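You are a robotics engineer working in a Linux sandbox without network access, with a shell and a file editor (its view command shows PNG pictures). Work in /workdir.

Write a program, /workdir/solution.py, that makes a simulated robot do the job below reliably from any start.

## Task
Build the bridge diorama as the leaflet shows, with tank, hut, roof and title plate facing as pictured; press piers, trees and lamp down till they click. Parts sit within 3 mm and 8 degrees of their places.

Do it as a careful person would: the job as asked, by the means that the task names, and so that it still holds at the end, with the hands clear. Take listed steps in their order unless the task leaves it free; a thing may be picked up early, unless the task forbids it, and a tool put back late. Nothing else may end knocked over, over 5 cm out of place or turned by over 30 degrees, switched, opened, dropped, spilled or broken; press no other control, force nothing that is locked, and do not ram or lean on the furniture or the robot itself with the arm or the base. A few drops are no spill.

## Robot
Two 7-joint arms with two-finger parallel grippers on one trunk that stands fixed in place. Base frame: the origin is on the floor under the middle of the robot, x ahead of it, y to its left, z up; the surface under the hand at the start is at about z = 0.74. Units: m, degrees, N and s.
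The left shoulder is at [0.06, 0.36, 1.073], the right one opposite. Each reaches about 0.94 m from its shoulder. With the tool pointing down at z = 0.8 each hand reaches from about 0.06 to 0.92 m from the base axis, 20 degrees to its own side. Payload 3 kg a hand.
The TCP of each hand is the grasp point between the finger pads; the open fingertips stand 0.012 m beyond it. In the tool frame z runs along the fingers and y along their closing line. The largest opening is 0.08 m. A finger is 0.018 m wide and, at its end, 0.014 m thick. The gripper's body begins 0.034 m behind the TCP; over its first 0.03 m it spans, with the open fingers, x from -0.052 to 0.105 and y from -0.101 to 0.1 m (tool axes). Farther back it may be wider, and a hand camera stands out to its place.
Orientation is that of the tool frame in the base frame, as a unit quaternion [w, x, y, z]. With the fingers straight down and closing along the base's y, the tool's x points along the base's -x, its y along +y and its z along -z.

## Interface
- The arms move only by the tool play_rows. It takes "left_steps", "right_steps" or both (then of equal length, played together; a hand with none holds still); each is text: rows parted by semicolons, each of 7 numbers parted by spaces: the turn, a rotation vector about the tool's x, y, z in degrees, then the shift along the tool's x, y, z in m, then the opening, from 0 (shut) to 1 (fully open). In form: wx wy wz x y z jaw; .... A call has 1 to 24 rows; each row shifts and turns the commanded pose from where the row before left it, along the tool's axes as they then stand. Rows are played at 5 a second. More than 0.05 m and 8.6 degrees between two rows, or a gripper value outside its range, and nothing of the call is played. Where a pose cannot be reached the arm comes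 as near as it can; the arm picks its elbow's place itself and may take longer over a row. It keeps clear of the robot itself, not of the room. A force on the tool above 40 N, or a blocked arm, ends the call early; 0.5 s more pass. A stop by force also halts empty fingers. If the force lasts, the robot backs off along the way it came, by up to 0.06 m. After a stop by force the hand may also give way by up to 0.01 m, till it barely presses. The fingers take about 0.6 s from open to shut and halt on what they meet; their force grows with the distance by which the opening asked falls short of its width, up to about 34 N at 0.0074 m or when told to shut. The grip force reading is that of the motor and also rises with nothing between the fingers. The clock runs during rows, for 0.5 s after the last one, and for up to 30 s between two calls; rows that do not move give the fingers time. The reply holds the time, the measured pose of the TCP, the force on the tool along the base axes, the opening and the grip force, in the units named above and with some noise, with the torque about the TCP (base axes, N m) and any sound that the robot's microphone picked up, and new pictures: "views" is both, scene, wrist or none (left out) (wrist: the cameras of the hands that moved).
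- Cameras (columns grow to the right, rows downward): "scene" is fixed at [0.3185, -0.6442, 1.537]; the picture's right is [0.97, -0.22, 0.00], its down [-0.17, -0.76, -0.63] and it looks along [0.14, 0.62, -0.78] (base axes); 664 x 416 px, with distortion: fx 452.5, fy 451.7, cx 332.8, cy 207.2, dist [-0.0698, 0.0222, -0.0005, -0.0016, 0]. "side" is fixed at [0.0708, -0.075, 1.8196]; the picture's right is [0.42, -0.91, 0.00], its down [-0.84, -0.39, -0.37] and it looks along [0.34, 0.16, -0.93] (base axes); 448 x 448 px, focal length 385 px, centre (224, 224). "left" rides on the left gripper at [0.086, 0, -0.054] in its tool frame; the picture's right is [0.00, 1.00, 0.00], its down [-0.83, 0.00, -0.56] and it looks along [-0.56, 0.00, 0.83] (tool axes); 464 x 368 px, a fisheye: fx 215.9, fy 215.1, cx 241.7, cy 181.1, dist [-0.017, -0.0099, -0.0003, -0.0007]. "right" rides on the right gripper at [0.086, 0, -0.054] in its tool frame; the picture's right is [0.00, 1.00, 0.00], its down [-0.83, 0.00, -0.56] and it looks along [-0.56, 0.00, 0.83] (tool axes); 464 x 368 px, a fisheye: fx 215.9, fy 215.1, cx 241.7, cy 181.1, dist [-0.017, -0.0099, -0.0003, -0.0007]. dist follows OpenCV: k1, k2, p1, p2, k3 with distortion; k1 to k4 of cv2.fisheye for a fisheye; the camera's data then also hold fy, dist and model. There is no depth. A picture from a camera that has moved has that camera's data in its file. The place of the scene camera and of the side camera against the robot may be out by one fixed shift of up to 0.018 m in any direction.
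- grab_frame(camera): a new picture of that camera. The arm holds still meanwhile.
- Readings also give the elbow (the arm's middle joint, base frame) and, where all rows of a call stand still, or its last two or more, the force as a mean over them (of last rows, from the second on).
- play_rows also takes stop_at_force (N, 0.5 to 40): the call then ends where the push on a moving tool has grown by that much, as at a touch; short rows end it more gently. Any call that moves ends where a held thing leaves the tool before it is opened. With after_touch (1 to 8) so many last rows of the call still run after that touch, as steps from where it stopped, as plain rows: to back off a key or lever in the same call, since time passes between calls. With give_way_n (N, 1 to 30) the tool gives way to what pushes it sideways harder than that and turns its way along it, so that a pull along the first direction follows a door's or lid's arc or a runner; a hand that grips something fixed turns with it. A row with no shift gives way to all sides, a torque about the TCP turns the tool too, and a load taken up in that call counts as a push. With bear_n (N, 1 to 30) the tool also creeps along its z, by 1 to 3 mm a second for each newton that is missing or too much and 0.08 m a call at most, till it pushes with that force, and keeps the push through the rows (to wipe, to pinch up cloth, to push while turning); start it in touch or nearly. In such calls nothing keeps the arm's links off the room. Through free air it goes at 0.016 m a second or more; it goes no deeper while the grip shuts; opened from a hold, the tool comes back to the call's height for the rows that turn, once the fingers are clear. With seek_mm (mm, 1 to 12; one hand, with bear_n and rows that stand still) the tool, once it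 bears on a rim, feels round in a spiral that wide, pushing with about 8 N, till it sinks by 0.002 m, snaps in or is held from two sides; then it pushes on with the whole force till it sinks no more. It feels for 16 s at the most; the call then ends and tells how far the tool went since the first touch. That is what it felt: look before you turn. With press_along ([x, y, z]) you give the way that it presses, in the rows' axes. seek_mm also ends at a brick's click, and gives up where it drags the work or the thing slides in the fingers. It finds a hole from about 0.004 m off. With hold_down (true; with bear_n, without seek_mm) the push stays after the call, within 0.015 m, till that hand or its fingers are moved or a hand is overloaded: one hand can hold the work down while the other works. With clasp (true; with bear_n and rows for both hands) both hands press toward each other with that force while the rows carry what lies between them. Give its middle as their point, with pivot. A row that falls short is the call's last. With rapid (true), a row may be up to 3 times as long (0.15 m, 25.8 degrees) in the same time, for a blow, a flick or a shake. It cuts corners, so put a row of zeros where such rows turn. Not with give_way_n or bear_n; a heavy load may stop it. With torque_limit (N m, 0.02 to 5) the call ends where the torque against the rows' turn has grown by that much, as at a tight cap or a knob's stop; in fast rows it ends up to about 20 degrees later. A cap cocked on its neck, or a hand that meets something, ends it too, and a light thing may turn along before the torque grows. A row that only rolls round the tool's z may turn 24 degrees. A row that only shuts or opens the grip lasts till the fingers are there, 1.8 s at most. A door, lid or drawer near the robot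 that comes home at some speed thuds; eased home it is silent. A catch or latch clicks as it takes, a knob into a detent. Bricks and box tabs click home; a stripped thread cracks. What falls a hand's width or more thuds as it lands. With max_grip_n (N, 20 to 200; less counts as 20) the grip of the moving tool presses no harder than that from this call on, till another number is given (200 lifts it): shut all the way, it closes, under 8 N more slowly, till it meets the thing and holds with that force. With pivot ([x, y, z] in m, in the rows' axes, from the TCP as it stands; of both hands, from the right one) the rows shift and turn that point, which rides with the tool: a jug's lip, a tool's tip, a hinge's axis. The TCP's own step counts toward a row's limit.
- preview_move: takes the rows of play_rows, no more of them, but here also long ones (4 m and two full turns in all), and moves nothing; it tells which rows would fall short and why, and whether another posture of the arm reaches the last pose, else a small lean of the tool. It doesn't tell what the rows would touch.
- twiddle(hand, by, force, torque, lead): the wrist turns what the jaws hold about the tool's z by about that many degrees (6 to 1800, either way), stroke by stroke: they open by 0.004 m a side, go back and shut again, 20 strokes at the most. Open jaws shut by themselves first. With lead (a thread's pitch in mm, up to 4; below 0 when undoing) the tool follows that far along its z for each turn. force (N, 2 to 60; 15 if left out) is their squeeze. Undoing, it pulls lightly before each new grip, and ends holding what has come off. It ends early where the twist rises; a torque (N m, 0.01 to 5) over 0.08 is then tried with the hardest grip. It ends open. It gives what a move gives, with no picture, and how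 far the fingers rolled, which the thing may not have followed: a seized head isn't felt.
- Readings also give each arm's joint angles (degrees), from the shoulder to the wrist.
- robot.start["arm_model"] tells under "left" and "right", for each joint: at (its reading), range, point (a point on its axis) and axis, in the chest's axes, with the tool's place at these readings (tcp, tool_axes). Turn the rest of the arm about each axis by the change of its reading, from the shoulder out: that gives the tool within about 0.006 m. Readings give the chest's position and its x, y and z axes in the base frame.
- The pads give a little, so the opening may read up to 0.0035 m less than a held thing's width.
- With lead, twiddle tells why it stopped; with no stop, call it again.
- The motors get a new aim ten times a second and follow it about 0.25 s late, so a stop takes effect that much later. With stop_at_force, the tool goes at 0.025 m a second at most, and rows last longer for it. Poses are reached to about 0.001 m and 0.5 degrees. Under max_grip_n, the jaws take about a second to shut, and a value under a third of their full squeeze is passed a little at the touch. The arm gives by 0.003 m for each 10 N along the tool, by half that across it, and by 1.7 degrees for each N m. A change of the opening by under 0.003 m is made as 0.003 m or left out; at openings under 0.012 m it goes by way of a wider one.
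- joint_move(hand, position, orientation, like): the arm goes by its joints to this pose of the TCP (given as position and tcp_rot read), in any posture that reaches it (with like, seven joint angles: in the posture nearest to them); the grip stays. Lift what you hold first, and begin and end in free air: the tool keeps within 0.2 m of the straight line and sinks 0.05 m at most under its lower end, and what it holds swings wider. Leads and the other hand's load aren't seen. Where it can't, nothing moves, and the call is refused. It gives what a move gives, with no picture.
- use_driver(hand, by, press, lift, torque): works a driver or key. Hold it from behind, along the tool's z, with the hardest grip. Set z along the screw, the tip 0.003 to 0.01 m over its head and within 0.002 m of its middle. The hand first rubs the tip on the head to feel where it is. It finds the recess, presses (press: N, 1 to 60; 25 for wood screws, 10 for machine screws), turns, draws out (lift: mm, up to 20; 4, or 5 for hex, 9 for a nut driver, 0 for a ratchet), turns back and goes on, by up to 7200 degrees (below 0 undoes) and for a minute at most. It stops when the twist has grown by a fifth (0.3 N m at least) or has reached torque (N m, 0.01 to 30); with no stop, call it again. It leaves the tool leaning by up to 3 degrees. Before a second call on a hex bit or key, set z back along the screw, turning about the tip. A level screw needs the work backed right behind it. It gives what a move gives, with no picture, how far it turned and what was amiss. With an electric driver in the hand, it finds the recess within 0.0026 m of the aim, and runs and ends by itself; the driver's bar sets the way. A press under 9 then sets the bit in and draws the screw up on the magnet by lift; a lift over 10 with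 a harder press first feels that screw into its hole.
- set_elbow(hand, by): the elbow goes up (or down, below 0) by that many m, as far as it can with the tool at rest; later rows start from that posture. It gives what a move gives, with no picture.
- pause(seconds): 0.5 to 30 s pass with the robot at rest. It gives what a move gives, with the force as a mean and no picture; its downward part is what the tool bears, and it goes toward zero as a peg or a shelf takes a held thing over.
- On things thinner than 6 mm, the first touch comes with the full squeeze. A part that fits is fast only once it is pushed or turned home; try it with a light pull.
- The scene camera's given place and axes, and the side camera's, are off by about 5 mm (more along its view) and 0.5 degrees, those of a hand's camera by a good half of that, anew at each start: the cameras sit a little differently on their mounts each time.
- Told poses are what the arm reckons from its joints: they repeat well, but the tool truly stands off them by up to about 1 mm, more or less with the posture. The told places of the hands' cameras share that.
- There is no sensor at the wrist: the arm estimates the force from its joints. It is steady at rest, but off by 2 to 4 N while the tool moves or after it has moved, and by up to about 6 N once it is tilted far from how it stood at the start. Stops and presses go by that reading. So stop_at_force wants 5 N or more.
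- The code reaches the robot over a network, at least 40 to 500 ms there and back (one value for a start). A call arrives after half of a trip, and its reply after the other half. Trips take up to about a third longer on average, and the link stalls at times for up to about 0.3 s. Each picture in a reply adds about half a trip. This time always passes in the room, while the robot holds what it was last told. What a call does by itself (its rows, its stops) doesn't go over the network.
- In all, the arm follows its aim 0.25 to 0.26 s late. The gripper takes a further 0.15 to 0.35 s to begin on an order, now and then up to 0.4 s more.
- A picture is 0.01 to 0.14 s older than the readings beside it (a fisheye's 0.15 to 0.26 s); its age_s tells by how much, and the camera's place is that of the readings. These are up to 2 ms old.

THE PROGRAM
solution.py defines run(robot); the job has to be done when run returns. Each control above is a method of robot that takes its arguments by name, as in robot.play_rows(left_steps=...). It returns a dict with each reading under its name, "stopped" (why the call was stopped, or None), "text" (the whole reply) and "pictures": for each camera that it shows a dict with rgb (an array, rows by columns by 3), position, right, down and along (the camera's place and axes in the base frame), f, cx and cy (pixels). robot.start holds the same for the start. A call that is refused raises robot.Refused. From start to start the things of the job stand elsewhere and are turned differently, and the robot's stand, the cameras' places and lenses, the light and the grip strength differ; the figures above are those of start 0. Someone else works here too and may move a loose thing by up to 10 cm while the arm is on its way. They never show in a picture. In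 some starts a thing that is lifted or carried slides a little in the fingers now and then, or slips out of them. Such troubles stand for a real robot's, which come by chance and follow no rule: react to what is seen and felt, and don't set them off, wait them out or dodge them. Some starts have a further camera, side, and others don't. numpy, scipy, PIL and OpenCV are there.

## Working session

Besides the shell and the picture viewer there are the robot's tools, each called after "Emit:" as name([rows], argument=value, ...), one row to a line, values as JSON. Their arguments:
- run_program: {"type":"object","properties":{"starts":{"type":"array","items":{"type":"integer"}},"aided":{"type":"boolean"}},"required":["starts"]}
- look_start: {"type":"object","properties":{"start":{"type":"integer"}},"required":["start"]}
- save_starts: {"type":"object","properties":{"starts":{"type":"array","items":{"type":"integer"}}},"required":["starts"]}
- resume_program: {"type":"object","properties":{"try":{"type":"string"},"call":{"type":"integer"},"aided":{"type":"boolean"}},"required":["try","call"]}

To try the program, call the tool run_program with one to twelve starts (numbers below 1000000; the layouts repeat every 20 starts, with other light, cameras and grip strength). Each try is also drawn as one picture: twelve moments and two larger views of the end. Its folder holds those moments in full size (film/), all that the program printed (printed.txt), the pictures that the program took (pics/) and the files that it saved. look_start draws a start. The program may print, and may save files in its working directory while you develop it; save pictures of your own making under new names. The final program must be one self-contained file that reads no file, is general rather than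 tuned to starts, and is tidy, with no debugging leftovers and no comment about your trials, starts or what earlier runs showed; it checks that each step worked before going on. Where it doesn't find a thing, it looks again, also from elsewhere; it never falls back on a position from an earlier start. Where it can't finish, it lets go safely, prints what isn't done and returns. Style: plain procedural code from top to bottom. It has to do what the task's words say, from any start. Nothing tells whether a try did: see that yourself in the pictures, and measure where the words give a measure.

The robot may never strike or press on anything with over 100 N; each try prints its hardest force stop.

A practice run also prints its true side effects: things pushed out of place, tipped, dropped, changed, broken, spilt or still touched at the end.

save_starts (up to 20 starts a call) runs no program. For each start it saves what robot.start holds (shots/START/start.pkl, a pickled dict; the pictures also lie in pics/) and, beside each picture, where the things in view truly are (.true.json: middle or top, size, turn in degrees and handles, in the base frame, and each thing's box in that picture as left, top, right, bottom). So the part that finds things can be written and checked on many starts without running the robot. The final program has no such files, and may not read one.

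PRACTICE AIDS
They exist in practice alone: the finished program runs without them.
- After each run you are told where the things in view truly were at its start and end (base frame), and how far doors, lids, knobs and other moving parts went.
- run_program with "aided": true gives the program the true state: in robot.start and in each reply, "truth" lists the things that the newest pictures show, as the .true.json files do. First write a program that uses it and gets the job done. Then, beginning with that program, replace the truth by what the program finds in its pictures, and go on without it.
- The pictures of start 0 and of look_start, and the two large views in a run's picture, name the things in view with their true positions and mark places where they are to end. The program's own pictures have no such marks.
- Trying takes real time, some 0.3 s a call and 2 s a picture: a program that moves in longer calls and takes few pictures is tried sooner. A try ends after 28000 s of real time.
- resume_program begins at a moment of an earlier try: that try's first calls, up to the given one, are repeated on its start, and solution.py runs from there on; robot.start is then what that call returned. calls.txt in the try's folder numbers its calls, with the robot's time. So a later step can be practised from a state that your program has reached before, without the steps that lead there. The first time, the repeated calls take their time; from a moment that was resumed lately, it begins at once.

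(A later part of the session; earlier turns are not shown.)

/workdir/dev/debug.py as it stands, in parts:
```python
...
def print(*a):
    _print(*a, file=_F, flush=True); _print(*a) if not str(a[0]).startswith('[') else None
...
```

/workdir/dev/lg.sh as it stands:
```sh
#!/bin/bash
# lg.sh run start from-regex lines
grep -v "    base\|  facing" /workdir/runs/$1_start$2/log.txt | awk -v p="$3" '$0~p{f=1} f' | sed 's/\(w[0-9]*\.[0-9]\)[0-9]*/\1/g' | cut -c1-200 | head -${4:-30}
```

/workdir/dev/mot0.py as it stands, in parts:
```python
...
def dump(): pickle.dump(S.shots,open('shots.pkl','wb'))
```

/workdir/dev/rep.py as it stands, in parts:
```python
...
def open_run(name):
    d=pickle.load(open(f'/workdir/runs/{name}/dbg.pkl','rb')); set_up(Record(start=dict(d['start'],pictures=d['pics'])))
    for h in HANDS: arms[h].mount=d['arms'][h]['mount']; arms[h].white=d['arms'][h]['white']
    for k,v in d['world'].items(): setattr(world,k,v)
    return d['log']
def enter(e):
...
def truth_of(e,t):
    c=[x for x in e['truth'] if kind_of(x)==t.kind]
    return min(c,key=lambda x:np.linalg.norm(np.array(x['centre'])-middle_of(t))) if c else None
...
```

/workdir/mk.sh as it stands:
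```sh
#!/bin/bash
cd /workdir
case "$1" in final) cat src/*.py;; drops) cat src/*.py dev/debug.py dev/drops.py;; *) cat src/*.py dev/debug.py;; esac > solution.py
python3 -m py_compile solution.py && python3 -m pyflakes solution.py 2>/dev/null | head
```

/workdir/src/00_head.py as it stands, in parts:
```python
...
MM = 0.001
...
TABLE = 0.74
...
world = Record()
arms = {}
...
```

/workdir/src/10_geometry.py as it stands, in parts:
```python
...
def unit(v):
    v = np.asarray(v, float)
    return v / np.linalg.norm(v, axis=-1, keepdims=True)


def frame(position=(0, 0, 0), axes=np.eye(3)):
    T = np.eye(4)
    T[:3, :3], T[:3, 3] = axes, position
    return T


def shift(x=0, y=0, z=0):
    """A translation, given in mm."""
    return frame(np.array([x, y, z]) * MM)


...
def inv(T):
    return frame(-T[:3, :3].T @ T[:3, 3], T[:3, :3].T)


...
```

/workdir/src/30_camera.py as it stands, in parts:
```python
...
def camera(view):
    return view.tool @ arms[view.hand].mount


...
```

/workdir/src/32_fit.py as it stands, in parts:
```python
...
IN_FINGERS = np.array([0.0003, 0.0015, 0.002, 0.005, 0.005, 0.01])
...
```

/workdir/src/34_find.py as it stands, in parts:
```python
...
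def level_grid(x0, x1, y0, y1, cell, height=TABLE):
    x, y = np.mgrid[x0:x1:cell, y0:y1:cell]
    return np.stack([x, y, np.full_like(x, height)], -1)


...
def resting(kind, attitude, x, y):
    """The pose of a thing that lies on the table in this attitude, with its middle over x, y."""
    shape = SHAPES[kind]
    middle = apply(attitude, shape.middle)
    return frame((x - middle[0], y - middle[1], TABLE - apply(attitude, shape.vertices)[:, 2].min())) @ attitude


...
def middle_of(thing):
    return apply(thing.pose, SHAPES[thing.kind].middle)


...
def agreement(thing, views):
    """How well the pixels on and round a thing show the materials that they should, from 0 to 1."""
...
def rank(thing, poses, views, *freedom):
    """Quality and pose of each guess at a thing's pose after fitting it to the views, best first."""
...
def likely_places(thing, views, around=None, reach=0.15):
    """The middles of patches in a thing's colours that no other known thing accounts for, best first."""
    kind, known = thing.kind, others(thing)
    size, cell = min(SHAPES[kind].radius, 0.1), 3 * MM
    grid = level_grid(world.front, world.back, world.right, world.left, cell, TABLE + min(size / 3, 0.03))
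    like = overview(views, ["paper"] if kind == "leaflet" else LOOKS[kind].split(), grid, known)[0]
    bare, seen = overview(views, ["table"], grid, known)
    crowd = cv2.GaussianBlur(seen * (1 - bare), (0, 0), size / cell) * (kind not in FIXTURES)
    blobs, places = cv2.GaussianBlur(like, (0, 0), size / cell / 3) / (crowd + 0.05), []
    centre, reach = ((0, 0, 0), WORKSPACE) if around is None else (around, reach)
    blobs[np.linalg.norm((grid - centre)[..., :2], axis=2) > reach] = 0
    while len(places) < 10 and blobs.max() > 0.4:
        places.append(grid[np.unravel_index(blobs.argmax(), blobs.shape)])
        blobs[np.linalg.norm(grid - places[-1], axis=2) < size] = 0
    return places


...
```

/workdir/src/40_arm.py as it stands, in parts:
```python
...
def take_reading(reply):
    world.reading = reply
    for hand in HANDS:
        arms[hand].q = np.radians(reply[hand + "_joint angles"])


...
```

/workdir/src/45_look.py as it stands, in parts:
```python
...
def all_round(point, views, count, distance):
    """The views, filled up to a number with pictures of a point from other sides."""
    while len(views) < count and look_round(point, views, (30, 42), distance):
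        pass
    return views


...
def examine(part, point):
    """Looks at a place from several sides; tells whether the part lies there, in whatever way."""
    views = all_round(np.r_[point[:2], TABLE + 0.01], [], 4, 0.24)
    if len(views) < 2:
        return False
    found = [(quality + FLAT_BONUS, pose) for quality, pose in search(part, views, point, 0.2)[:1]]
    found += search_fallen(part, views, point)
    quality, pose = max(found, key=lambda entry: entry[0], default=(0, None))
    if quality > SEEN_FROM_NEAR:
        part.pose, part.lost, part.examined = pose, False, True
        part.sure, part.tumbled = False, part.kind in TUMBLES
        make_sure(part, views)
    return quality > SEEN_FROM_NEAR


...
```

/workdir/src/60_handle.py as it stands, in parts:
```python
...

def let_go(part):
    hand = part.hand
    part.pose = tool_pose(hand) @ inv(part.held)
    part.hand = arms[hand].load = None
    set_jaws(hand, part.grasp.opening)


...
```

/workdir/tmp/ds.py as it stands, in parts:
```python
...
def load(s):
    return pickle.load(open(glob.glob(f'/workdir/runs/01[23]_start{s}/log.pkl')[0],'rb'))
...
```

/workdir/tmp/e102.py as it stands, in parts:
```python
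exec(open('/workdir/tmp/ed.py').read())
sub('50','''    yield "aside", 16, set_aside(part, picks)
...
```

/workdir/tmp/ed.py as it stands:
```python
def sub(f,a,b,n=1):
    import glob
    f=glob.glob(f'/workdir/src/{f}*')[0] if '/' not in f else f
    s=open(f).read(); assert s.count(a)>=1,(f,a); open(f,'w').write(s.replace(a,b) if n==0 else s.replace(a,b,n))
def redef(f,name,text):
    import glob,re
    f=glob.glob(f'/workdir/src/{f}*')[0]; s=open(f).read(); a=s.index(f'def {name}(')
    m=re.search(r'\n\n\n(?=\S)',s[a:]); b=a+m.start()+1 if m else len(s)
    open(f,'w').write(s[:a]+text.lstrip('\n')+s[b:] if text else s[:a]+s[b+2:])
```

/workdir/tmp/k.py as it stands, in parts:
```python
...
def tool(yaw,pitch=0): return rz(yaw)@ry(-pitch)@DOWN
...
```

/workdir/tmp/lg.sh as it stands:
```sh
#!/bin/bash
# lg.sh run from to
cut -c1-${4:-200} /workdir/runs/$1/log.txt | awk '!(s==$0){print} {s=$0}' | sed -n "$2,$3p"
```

View /workdir/runs/027_start61/film.png

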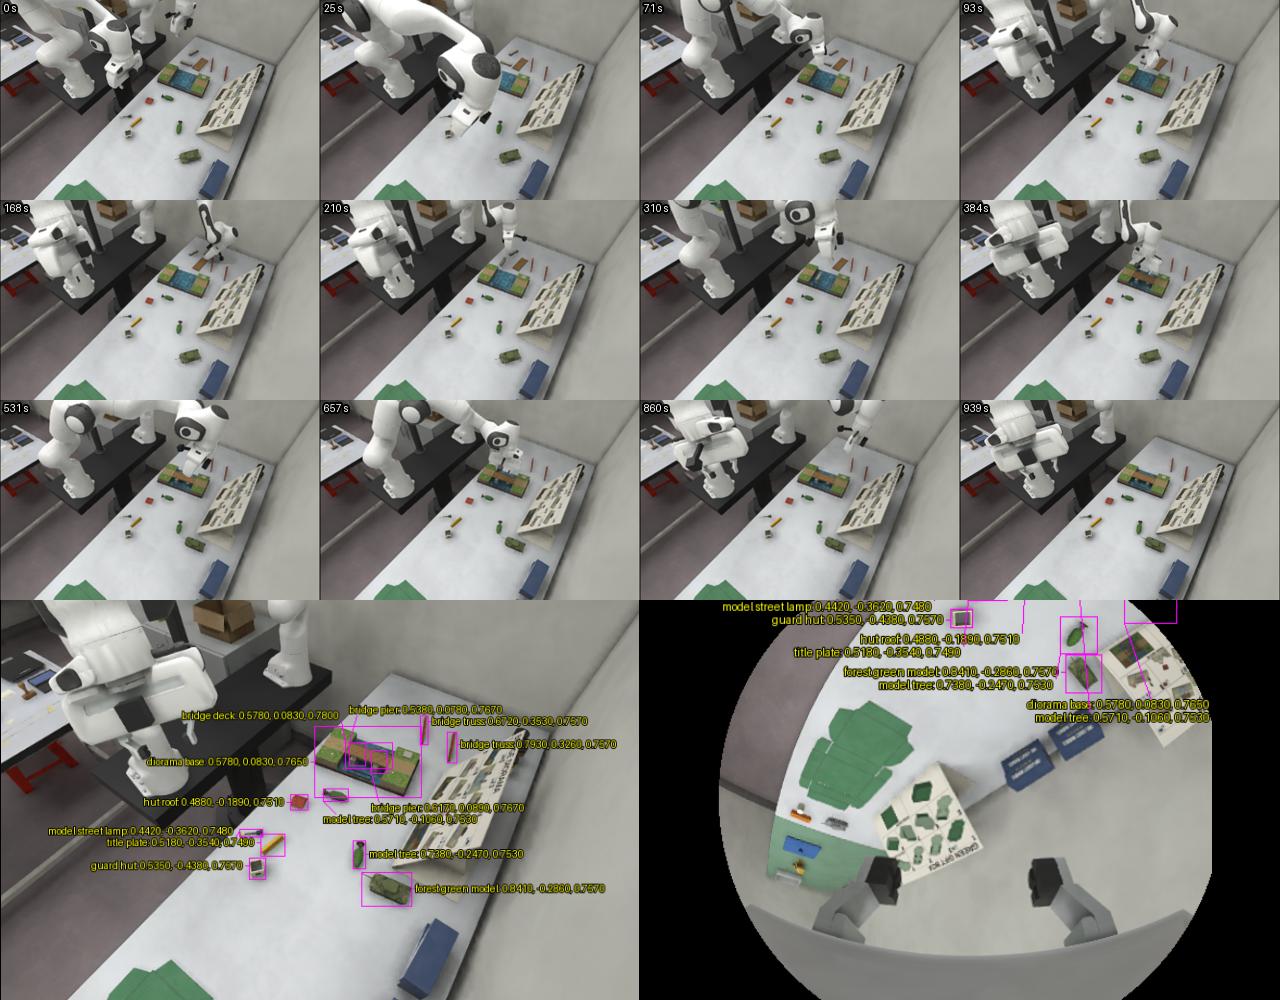

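```bash
cd /workdir && cat > tmp/t102.py <<'EOF'
exec(open('/workdir/dev/rep.py').read())
L=open_run('027_start61')
e=next(e for e in L if 'examine' in e['stack'] and any(t['kind']=='tank' and t['lost'] for t in e['things']))
enter(e); take_reading(e['reading'])
tank=next(t for t in world.things if t.kind=='tank'); print(middle_of(tank), world.leaflet.pose[:3,3], len(world.clutter))
def travel(h,q,p): arms[h].q=q; travel.last=(h,p)
def snapshot(h): return Record(hand=h,tool=travel.last[1])
pt=np.r_[middle_of(tank)[:2],TABLE+.01]
for name in ('in air','on table'):
    take_reading(e['reading']); arms['left'].parked=True
    vs=all_round(pt,[],4,0.24); print(name,[(v.hand,(camera(v)[:3,3]-pt).round(2)) for v in vs])
    tank.pose=shift(z=-240)@tank.pose
EOF
cat > tmp/t103.py <<'EOF'
exec(open('/workdir/dev/rep.py').read())
import os
runs=sorted(glob.glob('runs/027_*')+glob.glob('runs/022_*'))[int(sys.argv[1])::2]; out=[]
for run in runs:
    L=open_run(run[5:])
    for i,e in enumerate(L):
        if 'look_at_load' not in e['stack']: continue
        v=enter(e); part=arms[v.hand].load
        if v.gap<1: continue
        part.pose=v.tool@inv(part.grasp.pose)
        level = unit(np.cross(v.tool[:3, 1], (0, 0, 1))); axes = np.array([level, np.cross((0, 0, 1), level), (0, 0, 1)]).T
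        q,pose=rank(part,[part.pose],[v],IN_FINGERS,axes)[0]; part.pose=pose
        t=truth_of(e,part); err=np.linalg.norm(middle_of(part)-t['centre'])/MM if t else -1
        out.append((part.kind,q,agreement(part,[v]),err,run[5:],i,part.grasp.final))
pickle.dump(out,open(f'tmp/load{sys.argv[1]}.pkl','wb'))
EOF
export OMP_NUM_THREADS=1 OPENBLAS_NUM_THREADS=1; python3 tmp/t102.py; (python3 tmp/t103.py 0 & python3 tmp/t103.py 1; wait); python3 - <<'EOF'
import pickle,numpy as np
o=pickle.load(open('/workdir/tmp/load0.pkl','rb'))+pickle.load(open('/workdir/tmp/load1.pkl','rb'))
for k in sorted({x[0] for x in o}):
    r=sorted([x for x in o if x[0]==k],key=lambda x:x[1]); print(k,len(r),'median q %.2f'%np.median([x[1] for x in r]),'| lowest:',[(round(x[1],2),round(float(x[2]),2),round(float(x[3]),1),x[4][-2:]) for x in r[:5]])
print([(x[0],round(x[1],2),round(float(x[3]),1),x[4],x[5]) for x in o if x[3]>3])
EOF
```

```text
[ 0.84 -0.28  1.  ] [ 0.92 -0.02  0.74] 5074
in air []
on table [('right', array([-0.03, -0.16,  0.18])), ('right', array([-0.16,  0.  ,  0.18]))]
deck 48 median q 0.61 | lowest: [(0.45, 0.71, 59.3, '53'), (0.46, 0.73, 59.6, '53'), (0.5, 0.74, 2.2, '53'), (0.5, 0.87, 1.8, '53'), (0.57, 0.93, 7.6, '48')]
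hut 42 median q 0.77 | lowest: [(0.14, 0.37, 14.5, '45'), (0.37, 0.64, 2.2, '45'), (0.58, 0.79, 3.6, '45'), (0.68, 0.72, 1.1, '47'), (0.69, 0.76, 0.5, '59')]
lamp 56 median q 0.45 | lowest: [(0.27, 0.29, 0.4, '60'), (0.29, 0.33, 0.9, '46'), (0.33, 0.41, 1.3, '49'), (0.33, 0.36, 0.9, '58'), (0.35, 0.37, 0.4, '57')]
pier 144 median q 0.66 | lowest: [(0.26, 0.77, 9.7, '51'), (0.34, 0.87, 1.5, '51'), (0.42, 0.88, 3.9, '56'), (0.43, 0.93, 2.5, '42'), (0.45, 0.91, 0.6, '49')]
plate 39 median q 0.70 | lowest: [(0.29, 0.28, 1.4, '44'), (0.29, 0.58, 10.1, '54'), (0.31, 0.58, 10.5, '54'), (0.5, 0.77, 1.5, '55'), (0.5, 0.75, 1.4, '49')]
roof 40 median q 0.67 | lowest: [(0.42, 0.59, 0.7, '55'), (0.47, 0.74, 0.5, '55'), (0.5, 0.7, 3.2, '49'), (0.52, 0.54, 0.9, '51'), (0.57, 0.66, 2.4, '59')]
tank 39 median q 0.55 | lowest: [(0.28, 0.6, 7.4, '52'), (0.47, 0.78, 1.2, '54'), (0.47, 0.68, 0.6, '51'), (0.5, 0.9, 3.8, '50'), (0.5, 0.79, 0.9, '54')]
tree 112 median q 0.67 | lowest: [(0.41, 0.59, 0.9, '58'), (0.41, 0.58, 1.0, '48'), (0.43, 0.67, 0.3, '58'), (0.45, 0.63, 0.9, '57'), (0.46, 0.65, 0.4, '53')]
truss 78 median q 0.58 | lowest: [(0.51, 0.91, 2.0, '53'), (0.52, 0.92, 0.7, '60'), (0.53, 0.92, 0.7, '44'), (0.53, 0.9, 0.9, '44'), (0.54, 0.74, 1.7, '51')]
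[('pier', 0.47, 3.3, '022_start42', 26), ('tree', 0.71, 3.0, '022_start44', 72), ('tree', 0.69, 3.4, '022_start44', 77), ('deck', 0.62, 6.4, '022_start48', 31), ('deck', 0.61, 6.7, '022_start48', 32), ('deck', 0.58, 6.9, '022_start48', 33), ('deck', 0.57, 7.3, '022_start48', 34), ('deck', 0.57, 7.6, '022_start48', 35), ('deck', 0.58, 7.4, '022_start48', 36), ('tree', 0.64, 3.4, '022_start48', 89), ('tank', 0.51, 6.1, '022_start50', 44), ('tank', 0.5, 3.8, '022_start50', 45), ('pier', 0.67, 3.3, '027_start52', 21), ('pier', 0.52, 3.2, '027_start52', 30), ('tank', 0.28, 7.4, '027_start52', 39), ('plate', 0.31, 10.5, '027_start54', 58), ('plate', 0.29, 10.1, '027_start54', 59), ('pier', 0.42, 3.9, '027_start56', 35), ('pier', 0.5, 3.9, '027_start56', 36), ('pier', 0.49, 3.9, '027_start56', 37), ('truss', 0.54, 3.1, '027_start56', 54), ('hut', 0.14, 14.5, '022_start45', 57), ('hut', 0.58, 3.6, '022_start45', 65), ('truss', 0.56, 3.1, '022_start47', 49), ('roof', 0.5, 3.2, '022_start49', 89), ('tree', 0.68, 3.3, '022_start49', 110), ('pier', 0.26, 9.7, '022_start51', 21), ('deck', 0.45, 59.3, '027_start53', 33), ('deck', 0.46, 59.6, '027_start53', 34)]
```

```bash
cd /workdir && dev/lg.sh 027 54 "PLAN plate" 12; echo; dev/lg.sh 027 52 "PLAN tank" 12; echo; dev/lg.sh 027 56 "did not close" 8; for s in 52 53 54 55 56 57 58 59 60 61; do echo "== $s: $(grep -c TAP runs/027_start$s/log.txt) taps, $(grep -c PLAN runs/027_start$s/log.txt) plans, $(grep -c REFUSED runs/027_start$s/log.txt) refused, $(grep -c CLOSE runs/027_start$s/log.txt) close, $(grep -c 'calibrated False' runs/027_start$s/log.txt) recal, $(grep -c look_for runs/027_start$s/log.txt) look_for, $(grep -c EXC runs/027_start$s/log.txt) exc, $(grep -c 'press False' runs/027_start$s/log.txt) noclick, $(grep PLAN runs/027_start$s/log.txt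 | grep -c 'aside\|pass') aside/pass"; done; grep -h "stopped" runs/027_*/log.txt | cut -c1-170
```

```text
[311 621s p57] PLAN plate cpu 0.6: insert r 0.5 w76 tilt30 at [ 329.7 -195.3] gcost 1.2 > r 3.0 w76 tilt30 at [414.3   3.6]
[316 632s p58]   spot plate True cpu 0.6 est-true [ 0.2 -0.   0.4] yaw -0.0 tilt 0.0/0
[319 640s p58]     shut right gap 75.2
[320 642s p58]   pick True gap 74.8
[324 647s p59]   load gap 74.8 slid [  0.2  -0.1 -10.3] est-true [0.8 0.1 0.2] yaw -0.0 tilt 0.3/2
[327 652s p60]   load gap 74.8 slid [ -0.3  -0.  -11.4] est-true [ 0.4  0.4 -0.8] yaw -0.5 tilt 0.2/1
[329 658s p60]     TAP plate height -0.0 F [-0.8 -0.1  2.1] TRUE off base-axes [0.8 1.  0.8] tap-axes [-1.0 0.8] yaw 1.0 tilt 1
[333 663s p61]   SEATED plate True TRUE on base [  0.8 -71. ] foot 14.0 mid 23.0 yaw 1.0 tilt 0
[333 663s p61] PLAN hut cpu 1.1: insert r 0.3 w36 tilt0 at [321.3  23.2] gcost 0.0 > r 0.2 w36 tilt0 at [ 547.1 -112.5]
[337 671s p62]   spot hut True cpu 2.1 est-true [ 0.5 -0.2 -0. ] yaw -0.4 tilt 0.0/0
[337 671s p62]   pick False gap 48.0
[337 671s p62] PLAN hut cpu 1.0: insert r 0.3 w36 tilt0 at [321.5  22.7] gcost 0.0 > r 0.2 w36 tilt0 at [ 547.1 -112.5]

[205 373s p38] PLAN tank cpu 3.0: aside r 0.2 w60.2 tilt22 at [ 787.3 -303.5] gcost 1.3 > r 0.0 w60.2 tilt22 at [ 492.7 -410. ]
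[210 388s p39]   spot tank True cpu 1.1 est-true [-0.9  0.3 -0.9] yaw 0.3 tilt 0.0/0
[213 395s p39]     shut right gap 49.8
[214 397s p39]   pick True gap 49.8
[218 402s p40]   load gap 49.8 slid [ 0.   0.3 -0.1] est-true [ 6.  -4.3 -0.1] yaw 17.8 tilt 0.1/1
[236 427s p44]   examined tank True cpu 7 at [ 493. -410.] est-true [-0.4  0.2 -0.9] yaw -0.1 tilt 0.0/0
[236 427s p44] PLAN tank cpu 0.4: insert r 0.0 w50 tilt0 at [ 486.3 -404.7] gcost 0.0 > r 1.0 w50 tilt0 at [501.  140.9]
[240 438s p45]   spot tank True cpu 0.3 est-true [-0.5  0.4 -0.9] yaw -0.2 tilt 0.0/0
[243 444s p45]     shut right gap 49.6
[244 445s p45]   pick True gap 49.6
[247 450s p46]   load gap 49.6 slid [-0.3  0.5  0.3] est-true [-0.5 -0.4 -0.4] yaw -0.6 tilt 0.2/0
[250 455s p47]   load gap 49.6 slid [-0.2  0.3  0.5] est-true [-0.1 -0.3 -0.1] yaw -0.6 tilt 0.1/0

Setback: the fingers did not close on the pier.
[130 211s p29]   examined pier True cpu 12 at [ 347.7 -154. ] est-true [-0.   0.1 -0. ] yaw 0.4 tilt 0.0/0
[130 211s p29] PLAN pier cpu 1.0: insert l 0.4 w20 tilt0 at [ 285.  -129.9] gcost 0.0 > l 0.8 w20 tilt0 at [411.  139.9]
[136 231s p30]   spot pier True cpu 0.3 est-true [ 0.3  0.5 -0. ] yaw 0.3 tilt 0.0/0
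[139 236s p30]     shut left gap 19.5
[140 237s p30]   pick True gap 19.5
[144 242s p31]   load gap 19.5 slid [ 0.5  0.1 -0.1] est-true [ 0.9  0.5 -0.4] yaw -0.2 tilt 0.2/0
[147 247s p32]   load gap 19.5 slid [0.4 0.  0. ] est-true [ 0.5  0.5 -0.3] yaw 0.3 tilt 0.1/0
== 52: 12 taps, 21 plans, 0 refused, 0 close, 0 recal, 0 look_for, 0 exc, 0 noclick, 1 aside/pass
== 53: 13 taps, 21 plans, 0 refused, 0 close, 0 recal, 0 look_for, 0 exc, 0 noclick, 0 aside/pass
== 54: 12 taps, 22 plans, 0 refused, 0 close, 0 recal, 0 look_for, 0 exc, 0 noclick, 0 aside/pass
== 55: 15 taps, 25 plans, 0 refused, 0 close, 0 recal, 0 look_for, 0 exc, 0 noclick, 1 aside/pass
== 56: 14 taps, 23 plans, 0 refused, 0 close, 0 recal, 0 look_for, 0 exc, 0 noclick, 0 aside/pass
== 57: 13 taps, 23 plans, 0 refused, 0 close, 0 recal, 0 look_for, 0 exc, 0 noclick, 0 aside/pass
== 58: 12 taps, 18 plans, 0 refused, 0 close, 0 recal, 0 look_for, 0 exc, 0 noclick, 0 aside/pass
== 59: 12 taps, 21 plans, 0 refused, 0 close, 0 recal, 0 look_for, 0 exc, 0 noclick, 0 aside/pass
== 60: 12 taps, 21 plans, 0 refused, 0 close, 0 recal, 0 look_for, 0 exc, 0 noclick, 0 aside/pass
== 61: 3 taps, 8 plans, 0 refused, 0 close, 0 recal, 0 look_for, 0 exc, 0 noclick, 0 aside/pass
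[116 243s p25]    joint_move stopped: stopped (left hand): the held thing left the tool; the commanded pose is now the measured one heard: None
[377 592s p73]    play_rows stopped: stopped in row 5 (right hand): the held thing left the tool; the commanded pose is now the measured one heard: None
[118 199s p25]    play_rows stopped: stopped in row 5 (left hand): the held thing left the tool; the commanded pose is now the measured one heard: None
[169 284s p33]    joint_move stopped: stopped (left hand): the held thing left the tool; the commanded pose is now the measured one heard: thud
[246 414s p45]    joint_move stopped: stopped (right hand): the held thing left the tool; the commanded pose is now the measured one heard: thud
```

```bash
cd /workdir && cat > tmp/e103.py <<'EOF'
exec(open('/workdir/tmp/ed.py').read())
sub('60','''                let_go(part)
                part.lost = True
''','''                let_go(part)
                part.pose, part.lost = resting(part.kind, frame(axes=part.pose[:3, :3]), *middle_of(part)[:2]), True
''')
sub('45','''    views = all_round(np.r_[point[:2], TABLE + 0.01], [], 4, 0.24)
    if len(views) < 2:
''','''    point = np.r_[point[:2], TABLE + 0.01]
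    views = all_round(point, [], 4, 0.24)
    views += all_round(point, [], 3 - len(views), 0.33)
    if len(views) < 2:
''')
sub('34','grid = level_grid(world.front, world.back, world.right, world.left, cell, TABLE + min(size / 3, 0.03))',
 'grid = level_grid(world.front, world.back, world.right, world.left - 0.015, cell, TABLE + min(size / 3, 0.03))')
EOF
python3 tmp/e103.py && cat >> tmp/t102.py <<'EOF'
tank.pose=shift(z=240)@tank.pose
print([(v.hand,(camera(v)[:3,3]-pt).round(2)) for v in all_round(pt,[],4,0.33)], world.left, world.back)
EOF
python3 tmp/t102.py; ./mk.sh; grep -n "" runs/027_start61/calls.txt | sed -n 244,250p | cut -c1-150; cat dev/drops.py
```

```text
[ 0.84 -0.28  1.  ] [ 0.92 -0.02  0.74] 5074
in air []
on table [('right', array([-0.03, -0.16,  0.18])), ('right', array([-0.16,  0.  ,  0.18]))]
[('right', array([-0.17,  0.  ,  0.29])), ('right', array([-0.08, -0.14,  0.29])), ('right', array([-0.03,  0.16,  0.29]))] 0.6300000000000001 1.0250000000000001
244:244 412.0 s play_rows
245:245 413.8 s joint_move
246:246 415.2 s joint_move
247:247 416.4 s play_rows
248:248 417.8 s play_rows
249:249 421.2 s joint_move
250:250 423.4 s joint_move

# practice harness: every part is let fall once on a laden move
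_R = np.random.default_rng(int(_tm.time() * 1e3) % 2 ** 31); _travel = travel; _dropped = set()
def travel(hand, q, target):
    part = arms[hand].load
    if part and part.name not in _dropped and _R.random() < (0.5 if part.kind in CLICKING and part.grasp.final is False else 1):
        _dropped.add(part.name); park(other(hand)); arms[hand].parked = False
        way = route(hand, q, arms[other(hand)].q)
        if way:
            stops = [arms[hand].q] + way; i = _R.integers(len(way)); f = _R.random()
            for via in way[:i]: swing(hand, via, forward(hand, via[None])[0][0])
            A, B = (forward(hand, (stops[i] + (stops[i + 1] - stops[i]) * g)[None])[0][0] for g in (f * 0.8, f * 0.8 + 0.2))
            A, B = shift(z=_R.random() * 30) @ A, shift(z=20) @ B
            qa = inverse(hand, A[None], (stops[i] + (stops[i + 1] - stops[i]) * f * 0.8)[None])[0][0]
            swing(hand, qa, A)
            d = A[:3, :3].T @ (B[:3, 3] - A[:3, 3]); d *= min(1, 0.1 / np.linalg.norm(d)); w = _R.normal(0, 2.5, 3).clip(-4.5, 4.5)
            jaw = min(1, (gap(hand) + 20) / 80)
            rows = ';'.join(' '.join(f'{v:.5f}' for v in (*w, *d / 4, jaw)) for _ in range(4))
            take_reading(world.robot.play_rows(**{hand + '_steps': rows})); arms[hand].aim = tool_pose(hand)
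            arms[hand].load = None; set_jaws(hand, 0); arms[hand].load = part
            _say(f'DROPPED {part.kind}')
            raise Trouble(f'the {part.kind} was let fall')
    return _travel(hand, q, target)
_fill = fill_seat
def fill_seat(kind, seat):
    r = _fill(kind, seat)
    if not r: _say('FAILED', kind)
    if not r and kind not in ('pier', 'deck', 'hut'):
        clear_hands()
        for t in world.things:
            if t.kind == kind and t.seat is None and t.handled: t.seat = inv(world.base.pose) @ t.pose; t.lost = False; t.clicked = True; return t
    return r
```

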